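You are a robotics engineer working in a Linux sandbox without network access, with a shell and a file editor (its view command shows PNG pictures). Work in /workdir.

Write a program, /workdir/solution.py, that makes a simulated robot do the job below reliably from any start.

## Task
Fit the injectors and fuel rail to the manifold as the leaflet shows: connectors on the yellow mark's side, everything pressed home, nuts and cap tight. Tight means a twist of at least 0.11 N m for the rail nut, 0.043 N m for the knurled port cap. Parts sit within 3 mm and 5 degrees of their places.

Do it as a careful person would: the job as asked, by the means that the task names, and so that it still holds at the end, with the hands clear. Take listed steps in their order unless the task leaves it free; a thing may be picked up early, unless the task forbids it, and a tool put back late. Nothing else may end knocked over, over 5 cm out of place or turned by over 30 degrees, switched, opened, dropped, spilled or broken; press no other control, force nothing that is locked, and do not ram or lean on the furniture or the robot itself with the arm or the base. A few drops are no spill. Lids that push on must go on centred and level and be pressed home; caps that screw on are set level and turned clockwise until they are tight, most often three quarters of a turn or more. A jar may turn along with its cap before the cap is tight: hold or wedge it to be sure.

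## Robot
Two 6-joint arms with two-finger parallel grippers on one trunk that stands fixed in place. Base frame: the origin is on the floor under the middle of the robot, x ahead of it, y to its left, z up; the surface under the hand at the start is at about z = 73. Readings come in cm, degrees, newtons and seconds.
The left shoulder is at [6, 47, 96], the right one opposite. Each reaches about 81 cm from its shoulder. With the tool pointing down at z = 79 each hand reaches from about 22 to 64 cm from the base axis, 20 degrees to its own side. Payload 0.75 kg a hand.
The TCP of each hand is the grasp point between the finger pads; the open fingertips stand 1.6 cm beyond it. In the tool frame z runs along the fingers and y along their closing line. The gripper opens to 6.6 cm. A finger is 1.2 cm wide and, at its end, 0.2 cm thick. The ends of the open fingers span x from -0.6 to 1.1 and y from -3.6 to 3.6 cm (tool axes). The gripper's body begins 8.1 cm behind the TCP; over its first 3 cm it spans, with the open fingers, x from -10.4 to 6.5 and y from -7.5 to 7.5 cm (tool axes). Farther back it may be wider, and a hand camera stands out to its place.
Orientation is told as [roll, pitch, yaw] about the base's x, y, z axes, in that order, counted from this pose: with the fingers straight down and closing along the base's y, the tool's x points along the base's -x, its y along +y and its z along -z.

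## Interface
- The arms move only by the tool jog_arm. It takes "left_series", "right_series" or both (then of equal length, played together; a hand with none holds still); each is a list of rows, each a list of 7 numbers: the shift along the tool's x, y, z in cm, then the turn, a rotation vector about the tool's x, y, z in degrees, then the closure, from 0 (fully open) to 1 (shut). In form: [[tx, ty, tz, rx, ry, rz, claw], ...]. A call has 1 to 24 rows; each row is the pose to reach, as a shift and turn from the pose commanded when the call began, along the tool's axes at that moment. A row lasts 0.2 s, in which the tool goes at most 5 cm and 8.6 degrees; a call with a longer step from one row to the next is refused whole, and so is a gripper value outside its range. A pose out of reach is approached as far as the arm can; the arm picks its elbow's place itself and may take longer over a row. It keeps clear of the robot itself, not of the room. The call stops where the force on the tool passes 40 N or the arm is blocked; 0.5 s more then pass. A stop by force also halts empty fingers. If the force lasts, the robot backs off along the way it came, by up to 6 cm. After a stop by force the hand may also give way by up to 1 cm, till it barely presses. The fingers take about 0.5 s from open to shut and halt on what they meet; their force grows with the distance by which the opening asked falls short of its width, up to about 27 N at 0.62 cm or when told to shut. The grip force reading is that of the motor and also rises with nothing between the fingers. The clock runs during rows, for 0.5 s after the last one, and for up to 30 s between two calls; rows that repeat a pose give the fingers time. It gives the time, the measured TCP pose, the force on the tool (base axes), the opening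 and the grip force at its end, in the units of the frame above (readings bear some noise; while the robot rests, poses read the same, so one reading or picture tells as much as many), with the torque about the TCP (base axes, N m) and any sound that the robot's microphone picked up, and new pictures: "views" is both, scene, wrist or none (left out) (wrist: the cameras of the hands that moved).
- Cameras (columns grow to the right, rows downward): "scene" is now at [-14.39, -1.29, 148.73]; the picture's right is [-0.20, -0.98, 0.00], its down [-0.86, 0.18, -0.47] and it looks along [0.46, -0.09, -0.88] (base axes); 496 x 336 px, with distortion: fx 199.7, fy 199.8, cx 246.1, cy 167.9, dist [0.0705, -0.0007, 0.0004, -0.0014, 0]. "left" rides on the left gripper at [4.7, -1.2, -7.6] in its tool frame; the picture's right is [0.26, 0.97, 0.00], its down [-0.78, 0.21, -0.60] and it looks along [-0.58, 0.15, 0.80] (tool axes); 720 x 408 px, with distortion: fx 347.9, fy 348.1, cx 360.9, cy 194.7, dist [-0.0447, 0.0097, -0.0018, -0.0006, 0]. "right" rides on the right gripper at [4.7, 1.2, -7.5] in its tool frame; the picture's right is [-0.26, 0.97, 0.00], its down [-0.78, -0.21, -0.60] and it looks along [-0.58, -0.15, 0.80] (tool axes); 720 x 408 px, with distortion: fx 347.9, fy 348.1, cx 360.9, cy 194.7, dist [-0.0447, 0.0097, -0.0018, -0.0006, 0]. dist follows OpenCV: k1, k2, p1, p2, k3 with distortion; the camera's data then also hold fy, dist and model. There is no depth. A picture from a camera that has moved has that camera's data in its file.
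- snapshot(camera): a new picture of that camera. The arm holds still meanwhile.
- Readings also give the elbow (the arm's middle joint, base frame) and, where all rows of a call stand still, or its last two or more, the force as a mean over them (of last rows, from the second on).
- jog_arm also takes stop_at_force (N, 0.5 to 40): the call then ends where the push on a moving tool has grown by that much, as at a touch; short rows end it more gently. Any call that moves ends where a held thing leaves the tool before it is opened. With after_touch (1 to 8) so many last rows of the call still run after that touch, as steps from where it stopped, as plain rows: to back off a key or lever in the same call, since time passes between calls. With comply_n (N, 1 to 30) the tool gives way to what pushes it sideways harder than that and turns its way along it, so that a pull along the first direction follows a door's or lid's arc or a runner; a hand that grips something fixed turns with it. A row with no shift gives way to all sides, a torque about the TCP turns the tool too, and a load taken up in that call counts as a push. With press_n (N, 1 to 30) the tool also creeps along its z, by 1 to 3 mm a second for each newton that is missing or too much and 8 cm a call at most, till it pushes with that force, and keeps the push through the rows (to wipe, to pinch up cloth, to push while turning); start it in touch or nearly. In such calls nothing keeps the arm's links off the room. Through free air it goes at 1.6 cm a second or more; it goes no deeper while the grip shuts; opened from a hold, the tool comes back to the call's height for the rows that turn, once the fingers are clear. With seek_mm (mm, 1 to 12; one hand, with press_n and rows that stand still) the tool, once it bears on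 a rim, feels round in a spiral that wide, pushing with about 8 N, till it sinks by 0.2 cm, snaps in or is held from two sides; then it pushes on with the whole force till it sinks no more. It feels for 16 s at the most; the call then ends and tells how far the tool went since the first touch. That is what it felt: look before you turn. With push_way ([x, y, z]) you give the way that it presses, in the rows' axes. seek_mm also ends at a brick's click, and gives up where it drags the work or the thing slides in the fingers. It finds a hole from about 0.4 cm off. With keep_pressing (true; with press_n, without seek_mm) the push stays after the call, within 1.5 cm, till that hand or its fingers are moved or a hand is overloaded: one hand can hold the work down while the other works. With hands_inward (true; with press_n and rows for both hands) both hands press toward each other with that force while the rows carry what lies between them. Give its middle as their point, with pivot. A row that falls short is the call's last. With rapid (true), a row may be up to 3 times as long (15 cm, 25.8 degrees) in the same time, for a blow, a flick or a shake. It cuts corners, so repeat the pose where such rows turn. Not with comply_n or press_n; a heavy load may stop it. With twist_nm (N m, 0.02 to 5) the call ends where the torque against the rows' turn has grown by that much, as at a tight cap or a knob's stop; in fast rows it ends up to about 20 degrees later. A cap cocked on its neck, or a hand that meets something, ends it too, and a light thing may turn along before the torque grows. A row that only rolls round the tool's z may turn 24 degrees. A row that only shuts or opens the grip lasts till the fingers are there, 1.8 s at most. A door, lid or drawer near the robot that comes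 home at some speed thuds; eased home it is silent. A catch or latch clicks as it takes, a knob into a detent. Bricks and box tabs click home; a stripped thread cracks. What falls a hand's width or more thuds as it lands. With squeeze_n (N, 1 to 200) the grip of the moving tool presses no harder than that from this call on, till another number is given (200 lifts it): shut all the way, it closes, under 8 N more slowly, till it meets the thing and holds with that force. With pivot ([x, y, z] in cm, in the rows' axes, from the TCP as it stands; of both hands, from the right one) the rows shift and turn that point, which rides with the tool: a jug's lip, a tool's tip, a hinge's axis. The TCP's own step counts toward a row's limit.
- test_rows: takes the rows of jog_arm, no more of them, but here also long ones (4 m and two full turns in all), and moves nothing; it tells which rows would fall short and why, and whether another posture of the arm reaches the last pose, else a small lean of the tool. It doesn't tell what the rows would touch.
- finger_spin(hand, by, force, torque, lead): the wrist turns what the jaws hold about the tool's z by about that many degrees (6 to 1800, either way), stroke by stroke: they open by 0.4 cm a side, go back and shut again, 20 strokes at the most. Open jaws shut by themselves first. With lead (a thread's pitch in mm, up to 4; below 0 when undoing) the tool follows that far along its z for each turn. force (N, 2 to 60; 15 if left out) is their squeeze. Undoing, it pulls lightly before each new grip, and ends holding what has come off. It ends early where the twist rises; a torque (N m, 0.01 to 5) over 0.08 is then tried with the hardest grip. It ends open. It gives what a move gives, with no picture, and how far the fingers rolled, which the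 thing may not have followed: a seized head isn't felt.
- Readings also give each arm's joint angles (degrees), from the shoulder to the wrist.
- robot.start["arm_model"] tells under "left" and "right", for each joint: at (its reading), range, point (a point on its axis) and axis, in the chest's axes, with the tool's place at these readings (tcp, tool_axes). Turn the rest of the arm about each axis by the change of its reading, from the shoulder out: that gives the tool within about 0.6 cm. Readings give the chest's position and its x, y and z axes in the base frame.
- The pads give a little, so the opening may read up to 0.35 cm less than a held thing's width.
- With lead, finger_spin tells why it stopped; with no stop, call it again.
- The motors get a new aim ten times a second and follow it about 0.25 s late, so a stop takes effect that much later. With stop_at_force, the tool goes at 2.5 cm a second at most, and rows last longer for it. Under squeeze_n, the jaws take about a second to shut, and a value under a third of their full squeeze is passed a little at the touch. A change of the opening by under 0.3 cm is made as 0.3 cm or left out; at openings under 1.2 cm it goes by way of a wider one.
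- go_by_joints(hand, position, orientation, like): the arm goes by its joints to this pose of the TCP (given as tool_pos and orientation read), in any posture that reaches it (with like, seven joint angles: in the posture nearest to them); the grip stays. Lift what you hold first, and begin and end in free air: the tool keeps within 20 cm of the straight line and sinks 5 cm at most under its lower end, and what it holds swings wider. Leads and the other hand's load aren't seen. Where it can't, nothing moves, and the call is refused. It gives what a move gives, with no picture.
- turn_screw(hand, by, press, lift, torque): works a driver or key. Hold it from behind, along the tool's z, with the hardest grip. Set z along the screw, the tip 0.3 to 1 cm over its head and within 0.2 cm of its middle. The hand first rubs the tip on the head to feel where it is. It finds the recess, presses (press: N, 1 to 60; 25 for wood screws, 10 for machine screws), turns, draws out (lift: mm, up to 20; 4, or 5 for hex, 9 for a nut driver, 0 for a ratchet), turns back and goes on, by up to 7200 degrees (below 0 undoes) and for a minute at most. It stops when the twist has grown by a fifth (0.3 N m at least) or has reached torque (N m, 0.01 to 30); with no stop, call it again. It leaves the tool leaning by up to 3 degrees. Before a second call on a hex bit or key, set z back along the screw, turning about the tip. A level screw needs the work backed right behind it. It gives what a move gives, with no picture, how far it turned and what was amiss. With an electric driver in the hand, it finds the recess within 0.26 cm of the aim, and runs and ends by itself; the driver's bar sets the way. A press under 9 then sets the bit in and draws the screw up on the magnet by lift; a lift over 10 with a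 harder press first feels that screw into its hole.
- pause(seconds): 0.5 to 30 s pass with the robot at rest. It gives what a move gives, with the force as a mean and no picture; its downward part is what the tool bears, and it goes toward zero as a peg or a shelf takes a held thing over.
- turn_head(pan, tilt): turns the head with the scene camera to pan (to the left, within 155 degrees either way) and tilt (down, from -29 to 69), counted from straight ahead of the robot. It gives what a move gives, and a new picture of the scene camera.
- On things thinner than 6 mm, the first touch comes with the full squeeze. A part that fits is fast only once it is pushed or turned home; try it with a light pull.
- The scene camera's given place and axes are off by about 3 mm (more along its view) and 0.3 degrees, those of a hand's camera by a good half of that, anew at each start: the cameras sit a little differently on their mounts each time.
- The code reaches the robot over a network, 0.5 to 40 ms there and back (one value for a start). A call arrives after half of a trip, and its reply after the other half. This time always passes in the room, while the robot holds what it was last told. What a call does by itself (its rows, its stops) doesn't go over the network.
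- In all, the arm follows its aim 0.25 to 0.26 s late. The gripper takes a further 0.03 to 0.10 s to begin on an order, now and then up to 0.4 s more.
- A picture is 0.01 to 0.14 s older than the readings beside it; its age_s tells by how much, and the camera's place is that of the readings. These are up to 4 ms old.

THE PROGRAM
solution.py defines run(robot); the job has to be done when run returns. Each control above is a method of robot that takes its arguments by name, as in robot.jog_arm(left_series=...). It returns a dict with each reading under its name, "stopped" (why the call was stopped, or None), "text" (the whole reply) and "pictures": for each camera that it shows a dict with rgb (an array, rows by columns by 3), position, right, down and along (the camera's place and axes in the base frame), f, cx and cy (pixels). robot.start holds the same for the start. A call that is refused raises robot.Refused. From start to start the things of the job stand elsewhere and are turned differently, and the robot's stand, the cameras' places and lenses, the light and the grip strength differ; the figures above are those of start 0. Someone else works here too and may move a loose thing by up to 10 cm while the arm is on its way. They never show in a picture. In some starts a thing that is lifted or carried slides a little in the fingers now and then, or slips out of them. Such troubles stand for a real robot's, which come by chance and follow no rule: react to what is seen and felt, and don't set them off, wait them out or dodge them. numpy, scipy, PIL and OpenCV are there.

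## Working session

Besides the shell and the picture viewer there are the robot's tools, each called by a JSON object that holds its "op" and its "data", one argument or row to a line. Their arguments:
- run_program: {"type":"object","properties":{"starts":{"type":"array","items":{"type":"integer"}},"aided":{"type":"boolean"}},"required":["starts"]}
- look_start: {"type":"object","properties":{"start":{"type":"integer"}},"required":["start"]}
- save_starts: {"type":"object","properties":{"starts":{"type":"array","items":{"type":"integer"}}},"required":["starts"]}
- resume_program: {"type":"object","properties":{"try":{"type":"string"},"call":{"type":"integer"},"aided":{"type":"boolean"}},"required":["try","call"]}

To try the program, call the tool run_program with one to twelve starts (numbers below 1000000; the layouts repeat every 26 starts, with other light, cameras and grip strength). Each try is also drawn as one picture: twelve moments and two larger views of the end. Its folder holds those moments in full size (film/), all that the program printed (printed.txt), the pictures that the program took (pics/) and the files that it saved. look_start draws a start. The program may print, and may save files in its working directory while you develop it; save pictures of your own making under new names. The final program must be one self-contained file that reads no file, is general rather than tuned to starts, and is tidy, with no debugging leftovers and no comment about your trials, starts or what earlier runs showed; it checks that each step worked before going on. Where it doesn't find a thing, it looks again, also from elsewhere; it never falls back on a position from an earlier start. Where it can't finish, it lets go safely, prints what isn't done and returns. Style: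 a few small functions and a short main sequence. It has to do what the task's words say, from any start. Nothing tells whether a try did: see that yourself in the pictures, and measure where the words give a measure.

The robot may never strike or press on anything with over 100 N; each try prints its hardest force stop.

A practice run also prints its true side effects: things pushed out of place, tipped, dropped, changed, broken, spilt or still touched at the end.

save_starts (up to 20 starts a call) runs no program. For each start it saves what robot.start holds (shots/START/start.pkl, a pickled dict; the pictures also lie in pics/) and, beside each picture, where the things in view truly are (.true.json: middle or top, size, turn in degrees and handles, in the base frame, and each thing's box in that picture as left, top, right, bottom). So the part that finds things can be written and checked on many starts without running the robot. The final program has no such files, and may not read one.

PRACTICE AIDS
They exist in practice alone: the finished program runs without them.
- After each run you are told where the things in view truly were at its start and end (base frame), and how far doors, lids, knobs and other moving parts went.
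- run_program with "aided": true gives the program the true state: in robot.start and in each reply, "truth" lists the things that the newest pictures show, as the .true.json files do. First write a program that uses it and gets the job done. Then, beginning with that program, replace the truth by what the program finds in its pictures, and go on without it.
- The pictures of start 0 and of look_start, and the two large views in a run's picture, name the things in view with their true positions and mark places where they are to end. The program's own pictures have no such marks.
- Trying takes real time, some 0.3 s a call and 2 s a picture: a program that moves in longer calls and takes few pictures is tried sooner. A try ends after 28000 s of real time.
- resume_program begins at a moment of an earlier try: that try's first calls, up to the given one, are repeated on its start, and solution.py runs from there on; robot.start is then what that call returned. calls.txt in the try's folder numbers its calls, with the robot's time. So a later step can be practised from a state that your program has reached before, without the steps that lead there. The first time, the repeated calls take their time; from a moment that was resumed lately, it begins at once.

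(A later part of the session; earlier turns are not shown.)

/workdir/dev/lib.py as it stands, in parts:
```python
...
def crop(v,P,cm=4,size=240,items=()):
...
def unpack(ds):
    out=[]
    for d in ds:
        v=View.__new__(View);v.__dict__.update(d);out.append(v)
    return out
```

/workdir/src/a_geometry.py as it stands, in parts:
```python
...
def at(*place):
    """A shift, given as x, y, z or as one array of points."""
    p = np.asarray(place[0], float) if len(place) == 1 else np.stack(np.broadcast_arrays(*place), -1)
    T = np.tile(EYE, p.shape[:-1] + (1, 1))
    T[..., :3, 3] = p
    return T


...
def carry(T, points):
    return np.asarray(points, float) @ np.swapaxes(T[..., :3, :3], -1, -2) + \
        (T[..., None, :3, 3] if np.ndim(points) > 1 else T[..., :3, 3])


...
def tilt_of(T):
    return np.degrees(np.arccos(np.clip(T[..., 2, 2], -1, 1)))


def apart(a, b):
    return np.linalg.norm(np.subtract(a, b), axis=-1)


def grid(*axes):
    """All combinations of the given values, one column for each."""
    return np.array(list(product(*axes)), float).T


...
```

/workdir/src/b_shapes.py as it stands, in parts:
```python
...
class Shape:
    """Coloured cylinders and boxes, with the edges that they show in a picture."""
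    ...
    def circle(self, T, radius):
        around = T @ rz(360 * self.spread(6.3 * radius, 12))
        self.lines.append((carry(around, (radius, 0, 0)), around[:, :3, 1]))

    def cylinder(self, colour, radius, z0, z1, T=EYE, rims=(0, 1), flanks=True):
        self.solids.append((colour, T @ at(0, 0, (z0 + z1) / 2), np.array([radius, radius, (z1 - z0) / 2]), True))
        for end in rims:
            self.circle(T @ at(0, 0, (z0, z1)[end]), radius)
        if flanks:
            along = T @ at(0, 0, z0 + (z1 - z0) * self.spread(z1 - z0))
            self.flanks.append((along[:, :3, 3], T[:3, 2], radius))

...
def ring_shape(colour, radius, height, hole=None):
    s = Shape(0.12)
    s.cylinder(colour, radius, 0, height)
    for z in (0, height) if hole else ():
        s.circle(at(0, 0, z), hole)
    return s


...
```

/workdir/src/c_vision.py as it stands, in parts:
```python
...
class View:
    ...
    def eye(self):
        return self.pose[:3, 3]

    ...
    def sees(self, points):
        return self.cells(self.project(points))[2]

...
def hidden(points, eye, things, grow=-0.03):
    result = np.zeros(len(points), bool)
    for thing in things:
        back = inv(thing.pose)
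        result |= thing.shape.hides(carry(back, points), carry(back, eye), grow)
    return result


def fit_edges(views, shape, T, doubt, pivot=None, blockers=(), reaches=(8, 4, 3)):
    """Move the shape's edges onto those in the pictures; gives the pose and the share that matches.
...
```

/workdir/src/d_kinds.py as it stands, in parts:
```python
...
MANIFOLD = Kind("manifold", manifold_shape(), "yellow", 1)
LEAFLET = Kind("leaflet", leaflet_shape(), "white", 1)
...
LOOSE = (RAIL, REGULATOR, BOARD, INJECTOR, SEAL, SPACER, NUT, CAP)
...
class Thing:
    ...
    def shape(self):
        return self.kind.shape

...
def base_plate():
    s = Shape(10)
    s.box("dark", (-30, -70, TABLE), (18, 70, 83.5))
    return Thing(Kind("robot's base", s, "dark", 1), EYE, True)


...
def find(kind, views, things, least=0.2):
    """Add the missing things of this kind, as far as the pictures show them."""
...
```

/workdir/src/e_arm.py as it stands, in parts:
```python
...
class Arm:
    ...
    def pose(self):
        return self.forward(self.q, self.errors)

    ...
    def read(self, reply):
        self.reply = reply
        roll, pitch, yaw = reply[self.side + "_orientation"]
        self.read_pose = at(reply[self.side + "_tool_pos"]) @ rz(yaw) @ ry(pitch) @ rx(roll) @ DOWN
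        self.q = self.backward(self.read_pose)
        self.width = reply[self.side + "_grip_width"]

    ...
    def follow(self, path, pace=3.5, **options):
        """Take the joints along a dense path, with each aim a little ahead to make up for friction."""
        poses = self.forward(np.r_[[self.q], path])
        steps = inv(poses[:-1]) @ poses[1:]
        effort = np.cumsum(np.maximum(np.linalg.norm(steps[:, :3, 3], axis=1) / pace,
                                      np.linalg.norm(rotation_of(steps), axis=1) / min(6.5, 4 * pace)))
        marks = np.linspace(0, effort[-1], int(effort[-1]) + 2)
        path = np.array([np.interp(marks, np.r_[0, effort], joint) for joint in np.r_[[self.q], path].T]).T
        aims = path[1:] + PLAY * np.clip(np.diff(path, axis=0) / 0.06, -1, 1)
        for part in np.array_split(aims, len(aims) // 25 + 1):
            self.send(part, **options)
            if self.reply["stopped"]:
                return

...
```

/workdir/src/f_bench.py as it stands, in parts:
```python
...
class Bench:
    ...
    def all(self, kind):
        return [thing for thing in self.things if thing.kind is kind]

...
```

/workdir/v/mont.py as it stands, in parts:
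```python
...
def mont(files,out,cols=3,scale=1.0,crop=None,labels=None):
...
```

{"op": "run_program", "data": {
  "starts": [4,5,8,11,13,18,21,22]
}}

```text
start 4: the program ran to its end; ended at 260 s after 104 calls; force stops 0; side effects: none; picture: runs/009_start4/film.png
truly, at the start (base frame, cm): orange injector seal middle [28.3, 37.3, 73.5], turned -31.0 degrees; orange injector seal middle [56.1, 33.5, 73.5], turned -63.0 degrees; orange injector seal middle [36.9, 37.3, 73.5], turned 31.0 degrees; rail spacer middle [23.8, -17.1, 74.2], turned -42.0 degrees; rail spacer middle [28.4, -35.4, 74.2], turned 46.0 degrees; red fuel rail middle [30.4, 5.1, 75.3], turned 75.0 degrees; tested injector middle [40.3, 43.8, 73.9], turned -76.0 degrees; tested injector middle [55.0, 42.9, 73.9], turned 160.0 degrees; tested injector middle [36.4, 27.4, 73.9], turned -145.0 degrees; tested injector middle [47.6, 9.9, 74.7], turned 88.0 degrees; rail nut middle [41.2, -41.3, 73.5], turned -67.0 degrees; rail nut middle [28.4, -27.8, 73.5], turned -111.0 degrees; pressure regulator middle [43.4, 16.9, 75.1], turned 113.0 degrees; knurled port cap middle [34.6, -36.7, 73.8], turned -164.0 degrees; drilled board middle [48.8, 26.5, 74.2], turned -89.0 degrees; leaflet middle [72.8, -17.7, 86.3], turned -85.0 degrees
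truly, at the end (base frame, cm): orange injector seal middle [28.3, 37.3, 73.5], turned -31.0 degrees; orange injector seal middle [36.9, 37.3, 73.5], turned 31.0 degrees; rail spacer middle [23.8, -17.1, 74.2], turned -42.0 degrees; rail spacer middle [28.4, -35.4, 74.2], turned 46.0 degrees; red fuel rail middle [30.4, 5.1, 75.3], turned 75.0 degrees; tested injector middle [40.3, 43.8, 73.9], turned -76.0 degrees; tested injector middle [55.0, 42.9, 73.9], turned 160.0 degrees; tested injector middle [36.4, 27.4, 73.9], turned -145.0 degrees; tested injector middle [47.6, 9.9, 74.7], turned 88.0 degrees; rail nut middle [28.4, -27.8, 73.5], turned -111.0 degrees; pressure regulator middle [43.4, 16.9, 75.1], turned 113.0 degrees; knurled port cap middle [34.6, -36.7, 73.8], turned -164.0 degrees
[3] overview [42.29 -4.6  73.02] 0.72 [ 64.13 -17.75  73.  ] 6.2 0.81
[29] left [0.66, 0.6, 0.65, 0.61, 0.67, 0.62, 0.65, 0.66, 0.65] [ 0.82 -0.01  0.18 -4.07 -0.56 -0.92 -0.17  0.14  0.17  0.97  1.01  0.33]
[45] cpu 3.66 clock 107.5
[73] right [0.69, 0.68, 0.64, 0.62, 0.68, 0.69, 0.69, 0.74, 0.73] [ 0.14  0.37  0.06 -0.35 -2.26 -2.8  -0.04 -0.16  0.04  0.16  0.39  0.24]
[102] cpu 7.63 clock 253.8

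start 5: the program ran to its end; ended at 188 s after 84 calls; force stops 0; side effects: none; picture: runs/009_start5/film.png
truly, at the start (base frame, cm): orange injector seal middle [42.4, 23.6, 73.5], turned 44.0 degrees; orange injector seal middle [71.9, 30.9, 73.5], turned 177.0 degrees; orange injector seal middle [54.3, 40.6, 73.5], turned 4.0 degrees; orange injector seal middle [51.3, 34.4, 73.5], turned 105.0 degrees; rail spacer middle [53.7, -25.3, 74.2], turned 88.0 degrees; rail spacer middle [72.1, -22.0, 74.2], turned 13.0 degrees; red fuel rail middle [43.2, -17.9, 75.3], turned -97.0 degrees; tested injector middle [46.3, 16.7, 73.9], turned -165.0 degrees; tested injector middle [45.8, 30.7, 73.9], turned 163.0 degrees; tested injector middle [56.6, 28.7, 73.9], turned -129.0 degrees; tested injector middle [44.3, 40.1, 73.9], turned -48.0 degrees; rail nut middle [62.7, -23.1, 73.5], turned -167.0 degrees; pressure regulator middle [67.9, 18.3, 75.1], turned 0.0 degrees; knurled port cap middle [67.8, -24.2, 73.8], turned -154.0 degrees
truly, at the end (base frame, cm): orange injector seal middle [42.4, 23.6, 73.5], turned 44.0 degrees; orange injector seal middle [54.3, 40.6, 73.5], turned 4.0 degrees; orange injector seal middle [51.3, 34.4, 73.5], turned 105.0 degrees; red fuel rail middle [43.2, -17.9, 75.3], turned -97.0 degrees; tested injector middle [46.3, 16.7, 73.9], turned -165.0 degrees; tested injector middle [45.8, 30.7, 73.9], turned 163.0 degrees; tested injector middle [56.6, 28.7, 73.9], turned -129.0 degrees; tested injector middle [44.3, 40.1, 73.9], turned -48.0 degrees; rail nut middle [50.3, -42.3, 73.5], turned -105.0 degrees; pressure regulator middle [67.9, 18.3, 75.1], turned 0.0 degrees
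[3] overview [56.95  0.32 73.  ] 0.66 [77.99  4.12 73.  ] 3.51 0.57
[26] left [0.65, 0.62, 0.66, 0.67, 0.65, 0.66, 0.64, 0.68, 0.68] [-0.34  0.05 -0.3   0.15  2.31 -2.07  0.06  0.28 -0.08  1.38  0.69  0.13]
[43] cpu 4.27 clock 98.7
[67] right [0.68, 0.6, 0.59, 0.67, 0.64, 0.59, 0.66, 0.65, 0.66] [ 0.25  0.31 -0.38 -1.36  0.73  0.87 -0.24 -0.04  0.06  0.49  0.6   0.11]
[83] cpu 8.18 clock 182.8

start 8: the program ran to its end; ended at 234 s after 101 calls; force stops 0; side effects: none; picture: runs/009_start8/film.png
truly, at the start (base frame, cm): orange injector seal middle [34.2, 14.3, 73.5], turned 27.0 degrees; orange injector seal middle [45.6, 23.0, 73.5], turned 158.0 degrees; orange injector seal middle [58.7, 10.6, 73.5], turned 68.0 degrees; rail spacer middle [32.8, -37.1, 74.2], turned 31.0 degrees; rail spacer middle [31.1, -49.4, 74.2], turned -16.0 degrees; red fuel rail middle [27.1, -8.7, 75.3], turned 78.0 degrees; tested injector middle [63.6, -6.8, 73.9], turned -26.0 degrees; tested injector middle [39.0, -1.2, 73.9], turned 91.0 degrees; tested injector middle [58.3, -17.3, 73.9], turned -18.0 degrees; tested injector middle [55.7, -2.2, 73.9], turned 146.0 degrees; rail nut middle [27.6, -35.3, 73.5], turned 8.0 degrees; pressure regulator middle [53.2, 15.4, 75.1], turned 71.0 degrees; knurled port cap middle [38.0, -56.2, 73.8], turned 83.0 degrees; drilled board middle [48.0, 7.5, 74.2], turned -90.0 degrees
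truly, at the end (base frame, cm): orange injector seal middle [34.2, 14.3, 73.5], turned 27.0 degrees; orange injector seal middle [25.2, 11.5, 73.5], turned -102.0 degrees; rail spacer middle [32.8, -37.1, 74.2], turned 31.0 degrees; rail spacer middle [31.1, -49.4, 74.2], turned -16.0 degrees; red fuel rail middle [27.1, -8.7, 75.3], turned 78.0 degrees; tested injector middle [63.6, -6.8, 73.9], turned -26.0 degrees; tested injector middle [39.0, -1.2, 73.9], turned 91.0 degrees; tested injector middle [58.3, -17.3, 73.9], turned -18.0 degrees; tested injector middle [55.7, -2.2, 73.9], turned 146.0 degrees; pressure regulator middle [53.2, 15.4, 75.1], turned 71.0 degrees; knurled port cap middle [38.0, -56.2, 73.8], turned 83.0 degrees
[3] overview [ 42.13 -24.93  73.  ] 0.69 [ 66.38 -34.26  73.  ] 0.53 0.84
[26] left [0.65, 0.57, 0.64, 0.62, 0.59, 0.64, 0.66, 0.68, 0.63] [-0.13 -0.64  0.18  0.13  2.17  1.47 -0.04  0.55 -0.03  1.6   0.25 -0.09]
[42] cpu 3.63 clock 94.2
[71] right [0.71, 0.66, 0.65, 0.67, 0.68, 0.64, 0.59, 0.67, 0.7] [ 0.35  0.16  0.02 -0.86  1.99  4.46 -0.01 -0.08  0.08  1.43  0.09  0.04]
[100] cpu 7.32 clock 230.8

start 11: the program ran to its end; ended at 284 s after 117 calls; force stops 0; side effects: none; picture: runs/009_start11/film.png
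truly, at the start (base frame, cm): orange injector seal middle [36.2, 33.1, 73.5], turned 17.0 degrees; orange injector seal middle [23.1, -2.9, 73.5], turned -111.0 degrees; orange injector seal middle [57.1, 7.6, 73.5], turned -48.0 degrees; orange injector seal middle [57.2, -11.9, 73.5], turned 14.0 degrees; rail spacer middle [46.9, -40.5, 74.2], turned 128.0 degrees; rail spacer middle [63.1, -46.1, 74.2], turned 18.0 degrees; red fuel rail middle [29.8, -14.1, 75.3], turned -90.0 degrees; tested injector middle [37.1, 15.4, 73.9], turned -115.0 degrees; tested injector middle [54.8, 17.3, 73.9], turned 74.0 degrees; tested injector middle [27.7, 10.8, 73.9], turned 127.0 degrees; tested injector middle [55.1, 1.4, 74.1], turned 93.0 degrees; rail nut middle [23.6, -21.4, 73.5], turned 77.0 degrees; rail nut middle [31.8, -36.0, 73.5], turned 79.0 degrees; pressure regulator middle [30.8, 8.1, 75.0], turned -18.0 degrees; knurled port cap middle [57.7, -35.8, 73.8], turned 52.0 degrees; drilled board middle [48.0, 17.5, 74.2], turned -90.0 degrees
truly, at the end (base frame, cm): orange injector seal middle [36.2, 33.1, 73.5], turned 17.0 degrees; orange injector seal middle [23.1, -2.9, 73.5], turned -111.0 degrees; orange injector seal middle [57.1, 7.6, 73.5], turned -48.0 degrees; orange injector seal middle [57.2, -11.9, 73.5], turned 14.0 degrees; rail spacer middle [46.9, -40.5, 74.2], turned 128.0 degrees; rail spacer middle [63.1, -46.1, 74.2], turned 18.0 degrees; red fuel rail middle [29.8, -14.1, 75.3], turned -90.0 degrees; tested injector middle [37.1, 15.4, 73.9], turned -115.0 degrees; tested injector middle [54.8, 17.3, 73.9], turned 74.0 degrees; tested injector middle [27.7, 10.8, 73.9], turned 127.0 degrees; tested injector middle [55.1, 1.4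, 74.1], turned 93.0 degrees; rail nut middle [23.6, -21.4, 73.5], turned 77.0 degrees; rail nut middle [31.8, -36.0, 73.5], turned 79.0 degrees; pressure regulator middle [30.8, 8.1, 75.0], turned -18.0 degrees; knurled port cap middle [57.7, -35.8, 73.8], turned 52.0 degrees
[3] overview [ 41.77 -14.94  73.  ] 0.69 [61.93 -1.01 73.01] -4.34 0.68
[27] left [0.69, 0.63, 0.71, 0.6, 0.73, 0.69, 0.68, 0.71, 0.71] [ 0.71 -1.52  0.77 -2.7   0.47  0.3   0.63  0.3   0.15  0.52  0.35  0.2 ]
[56] cpu 4.13 clock 122.2
[86] right [0.7, 0.67, 0.68, 0.6, 0.61, 0.69, 0.71, 0.7, 0.67] [ 0.49 -1.23  0.05 -0.84  0.82 -0.58 -0.22  0.71  0.11  0.68  0.02 -0.28]
[116] cpu 7.94 clock 280.6

start 13: the program ran to its end; ended at 30 s after 12 calls; force stops 0; side effects: none; picture: runs/009_start13/film.png
truly, at the start (base frame, cm): orange injector seal middle [55.3, 19.0, 73.5], turned 106.0 degrees; orange injector seal middle [27.4, 0.0, 73.5], turned 120.0 degrees; orange injector seal middle [54.1, 1.4, 73.5], turned 72.0 degrees; orange injector seal middle [29.7, 6.2, 73.5], turned -22.0 degrees; rail spacer middle [35.9, -22.2, 74.2], turned -13.0 degrees; rail spacer middle [30.0, -49.9, 74.2], turned 80.0 degrees; red fuel rail middle [29.8, -24.1, 75.3], turned -90.0 degrees; tested injector middle [41.2, 9.2, 74.1], turned -64.0 degrees; tested injector middle [46.4, -8.3, 74.5], turned 94.0 degrees; tested injector middle [55.0, 26.2, 73.9], turned 90.0 degrees; tested injector middle [37.5, 12.1, 73.8], turned 78.0 degrees; rail nut middle [23.6, -32.8, 73.5], turned 21.0 degrees; pressure regulator middle [37.1, -1.3, 75.1], turned 126.0 degrees; knurled port cap middle [35.3, -49.8, 73.8], turned -116.0 degrees; drilled board middle [48.0, 7.5,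 74.2], turned -90.0 degrees
truly, at the end (base frame, cm): orange injector seal middle [54.1, 1.4, 73.5], turned 72.0 degrees; rail spacer middle [35.9, -22.2, 74.2], turned -13.0 degrees; rail spacer middle [30.0, -49.9, 74.2], turned 80.0 degrees; red fuel rail middle [29.8, -24.1, 75.3], turned -90.0 degrees; tested injector middle [46.4, -8.3, 74.5], turned 94.0 degrees; tested injector middle [55.0, 26.2, 73.9], turned 90.0 degrees; tested injector middle [37.5, 12.1, 73.8], turned 78.0 degrees; pressure regulator middle [37.1, -1.3, 75.1], turned 126.0 degrees; knurled port cap middle [35.3, -49.8, 73.8], turned -116.0 degrees; drilled board middle [48.0, 7.5, 74.2], turned -90.0 degrees; leaflet middle [69.0, -28.9, 86.3], turned -95.0 degrees
[3] overview [ 42.2  -24.35  73.  ] 0.65 [ 59.71 -27.48  73.02] -6.91 0.68
Traceback (most recent call last):
  File "solution.py", line 989, in run
    views = b.calibrate(arm)
  File "solution.py", line 924, in calibrate
    arm.travel(poses[k], WIDE)
    ~~~~~~~~~~^^^^^^^^^^^^^^^^
  File "solution.py", line 811, in travel
    self.follow(max(routes, key=lambda route: route[0])[1], 2.5 if self.held else 3.5)
    ~~~~~~~~~~~^^^^^^^^^^^^^^^^^^^^^^^^^^^^^^^^^^^^^^^^^^^^^^^^^^^^^^^^^^^^^^^^^^^^^^^
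  File "solution.py", line 777, in follow
    self.send(part, **options)
    ~~~~~~~~~^^^^^^^^^^^^^^^^^
  File "solution.py", line 761, in send
    self.read(self.robot.jog_arm(**{self.side + "_series": rows.tolist()}, **options))
              ~~~~~~~~~~~~~~~~~~^^^^^^^^^^^^^^^^^^^^^^^^^^^^^^^^^^^^^^^^^^^^^^^^^^^^^
  File "solution.py", line 971, in call
    rep = f(**kw); CALLS[0] += 1
Refused: the rows must be a list of 1 to 24 entries

start 18: the program ran to its end; ended at 237 s after 104 calls; force stops 0; side effects: none; picture: runs/009_start18/film.png
truly, at the start (base frame, cm): orange injector seal middle [38.9, 15.6, 73.5], turned -135.0 degrees; orange injector seal middle [46.1, 23.9, 73.5], turned -44.0 degrees; orange injector seal middle [44.6, 30.4, 73.5], turned -112.0 degrees; orange injector seal middle [40.8, 3.6, 73.5], turned -154.0 degrees; rail spacer middle [38.4, 8.7, 74.2], turned -156.0 degrees; rail spacer middle [42.5, -20.5, 74.2], turned -100.0 degrees; red fuel rail middle [34.3, -12.4, 75.3], turned -89.0 degrees; tested injector middle [33.9, 33.4, 73.9], turned 158.0 degrees; tested injector middle [31.2, 12.1, 73.9], turned 9.0 degrees; tested injector middle [31.3, 22.9, 73.9], turned 178.0 degrees; tested injector middle [55.9, 18.0, 74.1], turned 82.0 degrees; rail nut middle [53.5, -26.5, 73.5], turned 79.0 degrees; pressure regulator middle [46.0, 36.5, 75.1], turned -150.0 degrees; knurled port cap middle [60.2, -4.3, 73.8], turned -179.0 degrees; drilled board middle [53.0, 32.5, 74.2], turned -90.0 degrees
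truly, at the end (base frame, cm): orange injector seal middle [38.9, 15.6, 73.5], turned -135.0 degrees; orange injector seal middle [46.1, 23.9, 73.5], turned -44.0 degrees; orange injector seal middle [44.6, 30.4, 73.5], turned -112.0 degrees; orange injector seal middle [40.8, 3.6, 73.5], turned -154.0 degrees; rail spacer middle [38.4, 8.7, 74.2], turned -156.0 degrees; rail spacer middle [42.5, -20.5, 74.2], turned -100.0 degrees; red fuel rail middle [34.3, -12.4, 75.3], turned -89.0 degrees; tested injector middle [33.9, 33.4, 73.9], turned 158.0 degrees; tested injector middle [31.2, 12.1, 73.9], turned 9.0 degrees; tested injector middle [31.3, 22.9, 73.9], turned 178.0 degrees; tested injector middle [55.9, 18.0, 74.1], turned 82.0 degrees; pressure regulator middle [46.0, 36.5, 75.1], turned -150.0 degrees
[3] overview [47.51 -0.11 73.01] 0.68 [70.38 -5.88 73.  ] -3.2 0.62
[29] left [0.69, 0.65, 0.67, 0.57, 0.64, 0.64, 0.67, 0.67, 0.65] [ 0.67 -0.33 -0.13 -2.84  0.78 -1.06  0.08  0.72  0.15  1.42  0.29  0.34]
[46] cpu 3.78 clock 105.1
[73] right [0.69, 0.61, 0.68, 0.56, 0.68, 0.68, 0.68, 0.69, 0.66] [-1.26  0.59 -0.94  2.77 -2.19 -0.92  0.16  0.23 -0.21 -0.42 -0.05  0.19]
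[103] cpu 7.4 clock 234.8

start 21: the program ran to its end; ended at 263 s after 108 calls; force stops 0; side effects: none; picture: runs/009_start21/film.png
truly, at the start (base frame, cm): orange injector seal middle [43.7, 27.1, 73.5], turned 104.0 degrees; orange injector seal middle [63.6, 24.7, 73.5], turned 154.0 degrees; orange injector seal middle [59.4, 16.9, 73.5], turned 107.0 degrees; orange injector seal middle [45.9, 21.9, 73.5], turned -152.0 degrees; rail spacer middle [64.0, -16.5, 74.2], turned -43.0 degrees; rail spacer middle [35.6, -16.3, 74.2], turned -108.0 degrees; red fuel rail middle [35.5, 3.9, 75.3], turned 84.0 degrees; tested injector middle [39.4, 34.2, 73.9], turned -38.0 degrees; tested injector middle [65.0, 31.3, 73.9], turned -103.0 degrees; tested injector middle [61.2, 40.1, 73.9], turned -144.0 degrees; tested injector middle [47.3, 9.0, 73.9], turned 101.0 degrees; rail nut middle [70.4, -29.4, 73.5], turned -37.0 degrees; rail nut middle [44.0, -36.8, 73.5], turned 103.0 degrees; pressure regulator middle [59.4, 11.0, 75.1], turned 81.0 degrees; drilled board middle [53.0, 22.5, 74.2], turned -90.0 degrees
truly, at the end (base frame, cm): orange injector seal middle [63.6, 24.7, 73.5], turned 154.0 degrees; orange injector seal middle [59.4, 16.9, 73.5], turned 107.0 degrees; rail spacer middle [35.6, -16.3, 74.2], turned -108.0 degrees; red fuel rail middle [35.5, 3.9, 75.3], turned 84.0 degrees; tested injector middle [39.4, 34.2, 73.9], turned -38.0 degrees; tested injector middle [65.0, 31.3, 73.9], turned -103.0 degrees; tested injector middle [61.2, 40.1, 73.9], turned -144.0 degrees; tested injector middle [47.3, 9.0, 73.9], turned 101.0 degrees; pressure regulator middle [59.4, 11.0, 75.1], turned 81.0 degrees
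[3] overview [46.88 -9.39 73.02] 0.69 [68.15  1.64 73.  ] -0.2 0.52
[30] left [0.71, 0.65, 0.72, 0.74, 0.66, 0.75, 0.7, 0.69, 0.73] [-0.72  0.01 -0.35  1.51 -0.55 -1.38  0.11  0.26 -0.15  0.5   0.82  0.09]
[57] cpu 4.15 clock 132.0
[85] right [0.69, 0.66, 0.62, 0.59, 0.66, 0.65, 0.64, 0.73, 0.72] [-0.39 -0.61 -0.42  0.98  0.64  3.02  0.02  0.9  -0.09  0.29  0.7   0.06]
[99]    ! jog_arm None right hand out of reach, approached as far as the arm can: row 23 (row 23: the arm would meet the robot's body; short by 0.6 cm and 1.0 degrees)
[107] cpu 8.19 clock 258.4

start 22: the program ran to its end; ended at 259 s after 108 calls; force stops 0; side effects: none; picture: runs/009_start22/film.png
truly, at the start (base frame, cm): orange injector seal middle [33.5, 18.5, 73.5], turned -29.0 degrees; orange injector seal middle [63.7, 31.0, 73.5], turned 113.0 degrees; orange injector seal middle [36.6, 24.0, 73.5], turned -154.0 degrees; orange injector seal middle [63.0, 18.0, 73.5], turned -165.0 degrees; rail spacer middle [30.9, -27.3, 74.2], turned -131.0 degrees; rail spacer middle [41.6, -30.3, 74.2], turned 55.0 degrees; red fuel rail middle [29.5, -4.1, 75.3], turned -89.0 degrees; tested injector middle [52.2, 30.0, 77.1], turned -119.0 degrees; tested injector middle [58.5, 43.5, 73.9], turned 40.0 degrees; tested injector middle [35.5, 3.3, 73.9], turned -38.0 degrees; tested injector middle [29.1, 34.3, 73.9], turned 111.0 degrees; rail nut middle [52.3, -28.1, 73.5], turned -103.0 degrees; rail nut middle [53.0, -24.3, 73.5], turned -97.0 degrees; pressure regulator middle [43.5, 14.9, 75.1], turned -172.0 degrees; knurled port cap middle [58.6, -18.0, 73.8], turned -172.0 degrees; drilled board middle [49.6, 28.2, 74.2], turned -92.0 degrees
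truly, at the end (base frame, cm): orange injector seal middle [33.5, 18.5, 73.5], turned -29.0 degrees; orange injector seal middle [63.7, 31.0, 73.5], turned 113.0 degrees; orange injector seal middle [36.6, 24.0, 73.5], turned -154.0 degrees; orange injector seal middle [63.0, 18.0, 73.5], turned -165.0 degrees; rail spacer middle [30.9, -27.3, 74.2], turned -131.0 degrees; rail spacer middle [41.6, -30.3, 74.2], turned 55.0 degrees; red fuel rail middle [29.5, -4.1, 75.3], turned -89.0 degrees; tested injector middle [52.2, 30.0, 77.1], turned -119.0 degrees; tested injector middle [58.5, 43.5, 73.9], turned 40.0 degrees; tested injector middle [35.5, 3.3, 73.9], turned -38.0 degrees; tested injector middle [29.1, 34.3, 73.9], turned 111.0 degrees; pressure regulator middle [43.5, 14.9, 75.1], turned -172.0 degrees
[3] overview [41.93 -4.91 73.01] 0.7 [ 66.69 -16.37  73.01] 8.4 0.61
[29] left [0.65, 0.6, 0.66, 0.58, 0.67, 0.62, 0.65, 0.65, 0.63] [ 0.33  0.06 -0.05 -2.56 -0.46  0.96 -0.    0.07  0.08  0.62  0.57  0.15]
[49] cpu 4.0 clock 121.0
[74] right [0.7, 0.7, 0.72, 0.67, 0.72, 0.74, 0.65, 0.75, 0.71] [ 0.31 -0.08 -0.07 -1.5  -0.44  1.37 -0.1   0.17  0.07  0.15  0.28  0.04]
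[106] cpu 7.85 clock 252.2
```

```bash
cd /workdir && sed -i 's|len(aims) // 25 + 1|(len(aims) + 23) // 24|' src/e_arm.py && cat >> dev/lib.py <<'E'
NAMES={'tested injector':'injector','orange injector seal':'seal','rail spacer':'spacer','rail nut':'nut','red fuel rail':'rail','pressure regulator':'regulator','drilled board':'board','knurled port cap':'cap','leaflet':'leaflet'}
def truth(s):
    out=[]
    for f in glob.glob(f'/workdir/shots/{s%26}/pics/*.true.json'):
        j=json.load(open(f))
        for t in (j if isinstance(j,list) else j['things']):
            if not any(o[0]==NAMES[t['name']] and apart(o[1],t['centre'])<0.1 for o in out): out.append((NAMES[t['name']],np.array(t['centre']),t.get('tilt',0)))
    return out
def bbc(t):
    c=carry(t.pose,t.shape.corners);return (c.min(0)+c.max(0))/2
def loadrun(d):
    o=pickle.load(open(f'/workdir/runs/{d}/out.pkl','rb'))
    K={k.name:k for k in LOOSE+(MANIFOLD,LEAFLET)}
    things=[base_plate()]+[Thing(K[n],T,True) for n,T in o['things'][1:]]
    return o,unpack(o['left']['views'])+unpack(o['right']['views']),things
E
cat > dev/t23.py <<'E'
exec(open('/workdir/dev/lib.py').read())
ims=[];labs=[]
for d in sys.argv[1:]:
    o,views,things=loadrun(d);s=int(d.split('start')[1]);tr=truth(s)
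    print('==',d,len(views))
    for k in LOOSE:
        t0=time.time();f=find(k,views,things);mine=[t for t in things if t.kind is k]
        errs=[min([apart(bbc(t),c) for n,c,_ in tr if n==k.name]+[99]) for t in mine]
        print(f'{k.name:9}',len(mine),'/',k.count,'err',np.array(errs),'tilt',np.array([tilt_of(t.pose) for t in mine]).round(),'scores',np.sort([x[1] for x in f])[::-1][:7],len(f),round(time.time()-t0,1))
        for t in mine:
            v=min([v for v in views if v.sees(t.middle)],key=lambda v:apart(v.eye,t.middle))
            ims.append(crop(v,t.middle,k.size*0.6+0.5,120,[(t.shape,t.pose)]));labs.append(k.name)
        for _ in range(k.count-len(mine)): ims.append(np.zeros((120,120,3),np.uint8));labs.append(k.name)
mont(ims,'v/a.png',16,labels=labs)
E
python3 dev/t23.py 008_start0 009_start4 009_start11
```

```text
== 008_start0 42
rail      1 / 1 err [0.28] tilt [0.] scores [0.28 0.1  0.01] 3 2.0
regulator 1 / 1 err [0.57] tilt [87.] scores [0.23 0.12 0.1  0.09 0.09 0.08 0.08] 27 8.0
board     1 / 1 err [0.35] tilt [0.] scores [0.48 0.47 0.1  0.1  0.09 0.09 0.09] 16 4.4
injector  3 / 4 err [1.29 0.85 1.18] tilt [90. 91. 90.] scores [0.46 0.41 0.4  0.18] 4 1.2
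seal      4 / 4 err [0.38 0.33 0.33 0.21] tilt [1. 1. 5. 3.] scores [0.55 0.5  0.48 0.44] 4 1.3
spacer    2 / 2 err [0.41 0.58] tilt [1. 0.] scores [0.66 0.63 0.28 0.26 0.25 0.21 0.21] 98 26.6
nut       2 / 2 err [0.24 0.55] tilt [85. 85.] scores [0.32 0.23 0.19 0.16 0.16 0.14 0.13] 104 26.4
cap       1 / 1 err [48.39] tilt [78.] scores [0.49 0.35 0.3  0.26 0.26 0.26 0.25] 151 40.4
== 009_start4 37
rail      1 / 1 err [1.92] tilt [0.] scores [0.34 0.33] 2 1.4
regulator 1 / 1 err [1.07] tilt [8.] scores [0.25 0.1  0.08 0.08 0.07 0.07 0.05] 17 4.8
board     1 / 1 err [0.97] tilt [0.] scores [0.6  0.52 0.39 0.06 0.03 0.03 0.03] 11 3.0
injector  3 / 4 err [1.53 1.09 0.55] tilt [91. 94. 93.] scores [0.38 0.33 0.3  0.09] 4 1.2
seal      4 / 4 err [ 1.03  1.07 19.88  1.04] tilt [ 5. 18.  6. 18.] scores [0.5 0.5 0.5 0.5] 4 1.2
spacer    2 / 2 err [0.87 0.87] tilt [1. 2.] scores [0.68 0.56 0.51 0.43 0.29 0.28 0.25] 47 11.8
nut       1 / 2 err [1.44] tilt [102.] scores [0.36 0.17 0.12 0.1  0.08 0.08 0.07] 29 7.5
cap       1 / 1 err [0.88] tilt [97.] scores [0.44 0.25 0.25 0.19 0.19 0.18 0.18] 85 21.7
== 009_start11 42
rail      1 / 1 err [0.28] tilt [0.] scores [0.3  0.28 0.07] 3 1.9
regulator 1 / 1 err [0.4] tilt [108.] scores [0.35 0.15 0.11 0.11 0.11 0.1  0.1 ] 22 5.7
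board     1 / 1 err [0.55] tilt [0.] scores [0.62 0.38 0.31 0.24 0.12 0.09 0.09] 15 4.2
injector  1 / 4 err [0.24] tilt [82.] scores [0.25 0.17 0.16 0.09] 4 1.3
seal      4 / 4 err [0.68 0.32 0.27 0.54] tilt [19.  3. 20. 98.] scores [0.42 0.4  0.39 0.32] 4 1.2
spacer    2 / 2 err [0.62 0.52] tilt [3. 1.] scores [0.7  0.53 0.41 0.26 0.23 0.22 0.22] 63 17.0
nut       2 / 2 err [70.12 31.89] tilt [142. 135.] scores [0.36 0.26 0.25 0.16 0.16 0.15 0.15] 40 10.0
cap       1 / 1 err [0.52] tilt [2.] scores [0.6  0.53 0.26 0.23 0.21 0.21 0.21] 132 36.7
```

View /workdir/v/a.png

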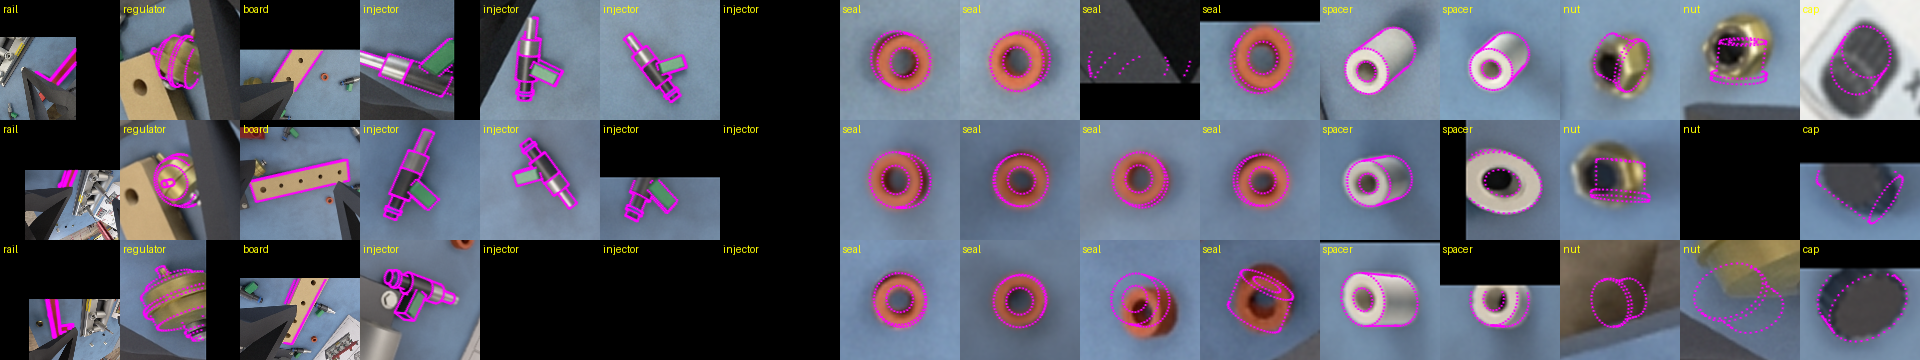

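```bash
cd /workdir && cat > dev/t24.py <<'E'
exec(open('/workdir/dev/lib.py').read())
ims=[]
for d in ['008_start0','009_start4','009_start11','009_start22']:
    o,views,things=loadrun(d);s=int(d.split('start')[1]);tr=truth(s)
    M=things[1].pose[:3,3];off=M-np.array([round((M[0]-1.55)/5)*5+1.55,round(M[1]/5)*5,73])
    for name,k in(('nut',4),('nut',4),('cap',4)):
        i=[i for i,t in enumerate(tr) if t[0]==name]
        if not i: ims+=[np.zeros((150,150,3),np.uint8)]*4;continue
        c=tr.pop(i[0])[1]+off
        vs=sorted([v for v in views if v.sees(c+grid((-1,1),(-1,1),(0,)).T).all()],key=lambda v:apart(v.eye,c))[:4]
        ims+=[crop(v,c,1.4,150) for v in vs]+[np.zeros((150,150,3),np.uint8)]*(4-len(vs))
mont(ims,'v/a.png',12)
E
python3 dev/t24.py
```

```text
(no output)
```

View /workdir/v/a.png

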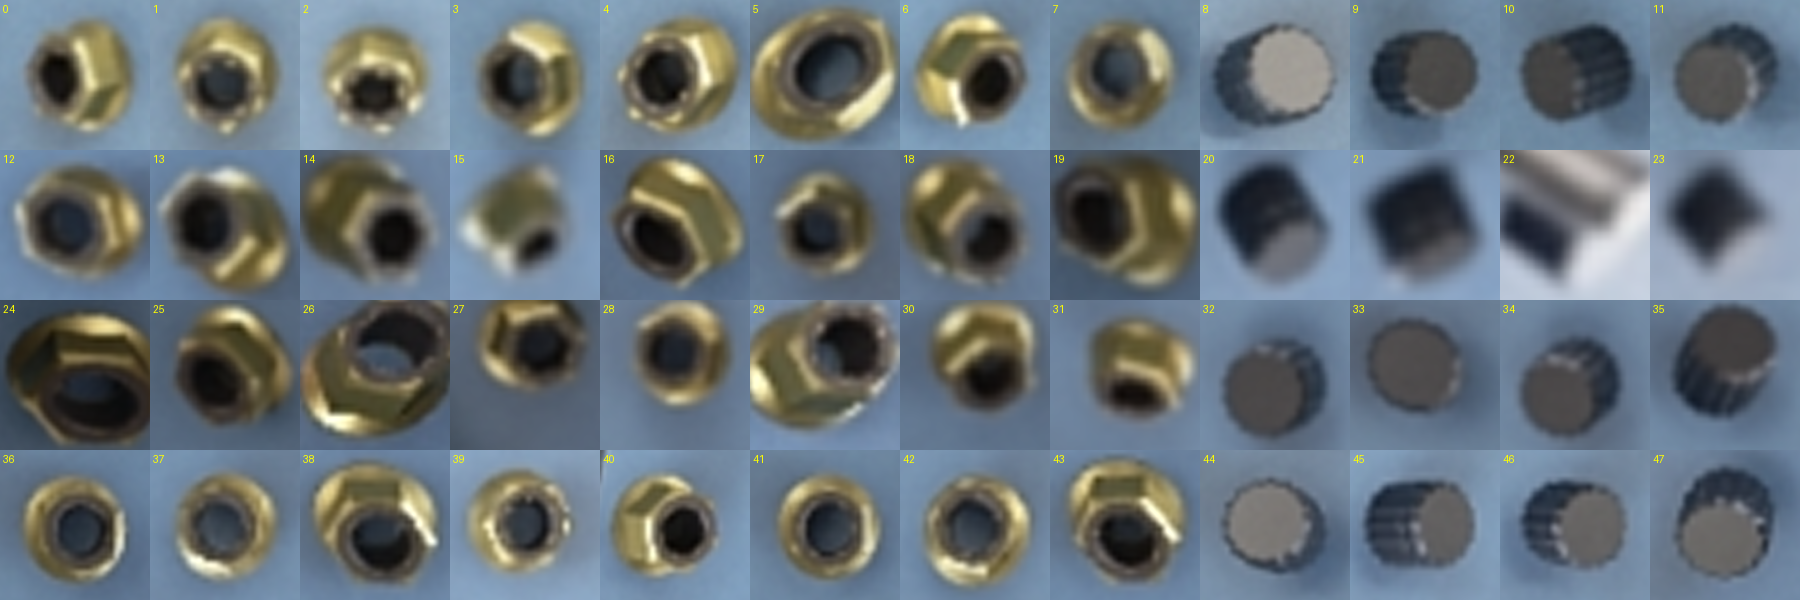

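```bash
cd /workdir && grep -h -A14 '"rail nut"' shots/0/pics/000_scene.true.json | tr -d ' \n' | cut -c1-400; echo; cat > dev/t25.py <<'E'
exec(open('/workdir/dev/lib.py').read())
inst={'nut':[],'cap':[],'seal':[],'spacer':[]}
for d in ['008_start0','009_start11','009_start22']:
    o,views,things=loadrun(d);s=int(d.split('start')[1]);tr=truth(s)
    M=things[1].pose[:3,3];off=M-np.array([round((M[0]-1.55)/5)*5+1.55,round(M[1]/5)*5,73])
    for n,c,_ in tr:
        if n in inst:
            c=c+off;vs=sorted([v for v in views if v.sees(c+grid((-1,1),(-1,1),(0,)).T).all() and not hidden(c[None],v.eye,things)[0]],key=lambda v:apart(v.eye,c))[:6]
            if len(vs)>3: inst[n].append((vs,at(c[0],c[1],73)))
def nut(p):
    s=Shape(0.1);s.cylinder('brass',p[0],0,p[1]);s.cylinder('brass',p[2],p[1],p[3],rims=(1,));s.cylinder('grey',p[4],p[3],p[5],rims=(1,));s.circle(at(0,0,p[5]),p[6]);return s
def ring(p): return ring_shape('dark',p[0],p[1],p[2] if len(p)>2 else None)
ims=[]
for name,mk,p in(('nut',nut,[.88,.15,.7,.75,.58,1.0,.38]),('cap',ring,[.78,1.5]),('seal',ring,[.93,1.1,.48]),('spacer',ring,[.9,2.5,.39])):
    p=np.array(p);I=inst[name][:6]
    def score(p,upd=False):
        sh=mk(p);tot=[]
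        for k,(vs,T) in enumerate(I):
            T,m=fit_edges(vs,sh,T,(.01,.01,.01,.2,.2,.05),reaches=(8,4,3) if upd else (3,));tot.append(m)
            if upd:I[k]=(vs,T)
        return np.mean(tot)
    for it in range(3):
        score(p,True)
        for i in range(len(p)):
            ds=np.array([-.08,-.04,0,.04,.08])/(1+it);sc=[score(p+d*np.eye(len(p))[i]) for d in ds];p[i]+=ds[np.argmax(sc)]
    print(name,p,max(sc),len(I),[round(T[2,3],2) for _,T in I])
    for vs,T in I[:4 if name=='nut' else 1]: ims+=[crop(v,carry(T,(0,0,.5)),1.6,150,[(mk(p),T)]) for v in vs[:4]]
mont(ims,'v/a.png',12)
E
python3 dev/t25.py
```

```text
{"time_s":0.0,"things":[{"name":"orangeinjectorseal","centre":[60.0,28.0,73.5],"size":[1.9,1.9,1.1],"yaw":131.0,"tilt":0,"foot_top_z":[73.0,74.1]},{"name":"orangeinjectorseal","centre":[43.3,33.1,73.5],"size":[1.9,1.9,1.1],"yaw":-151.0,"tilt":0,"foot_top_z":[73.0,74.1]},{"name":"orangeinjectorseal","centre":[33.9,38.0,73.5],"size":[1.9,1.9,1.1],"yaw":87.0,"tilt":0,"foot_top_z":[73.0,74.1],"box":[1

nut [0.88 0.18 0.55 0.67 0.47 0.99 0.48] 0.6569640455745631 6 [np.float64(72.94), np.float64(72.85), np.float64(73.12), np.float64(72.87), np.float64(72.88), np.float64(72.87)]
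cap [0.76 1.37] 0.7017215469646497 3 [np.float64(73.03), np.float64(73.05), np.float64(73.03)]
seal [0.91 0.97 0.47] 0.6417105645463855 6 [np.float64(73.07), np.float64(73.0), np.float64(72.92), np.float64(72.99), np.float64(72.97), np.float64(73.16)]
spacer [0.9  2.42 0.41] 0.7359077799178069 6 [np.float64(73.03), np.float64(72.99), np.float64(72.89), np.float64(72.88), np.float64(73.09), np.float64(73.05)]
```

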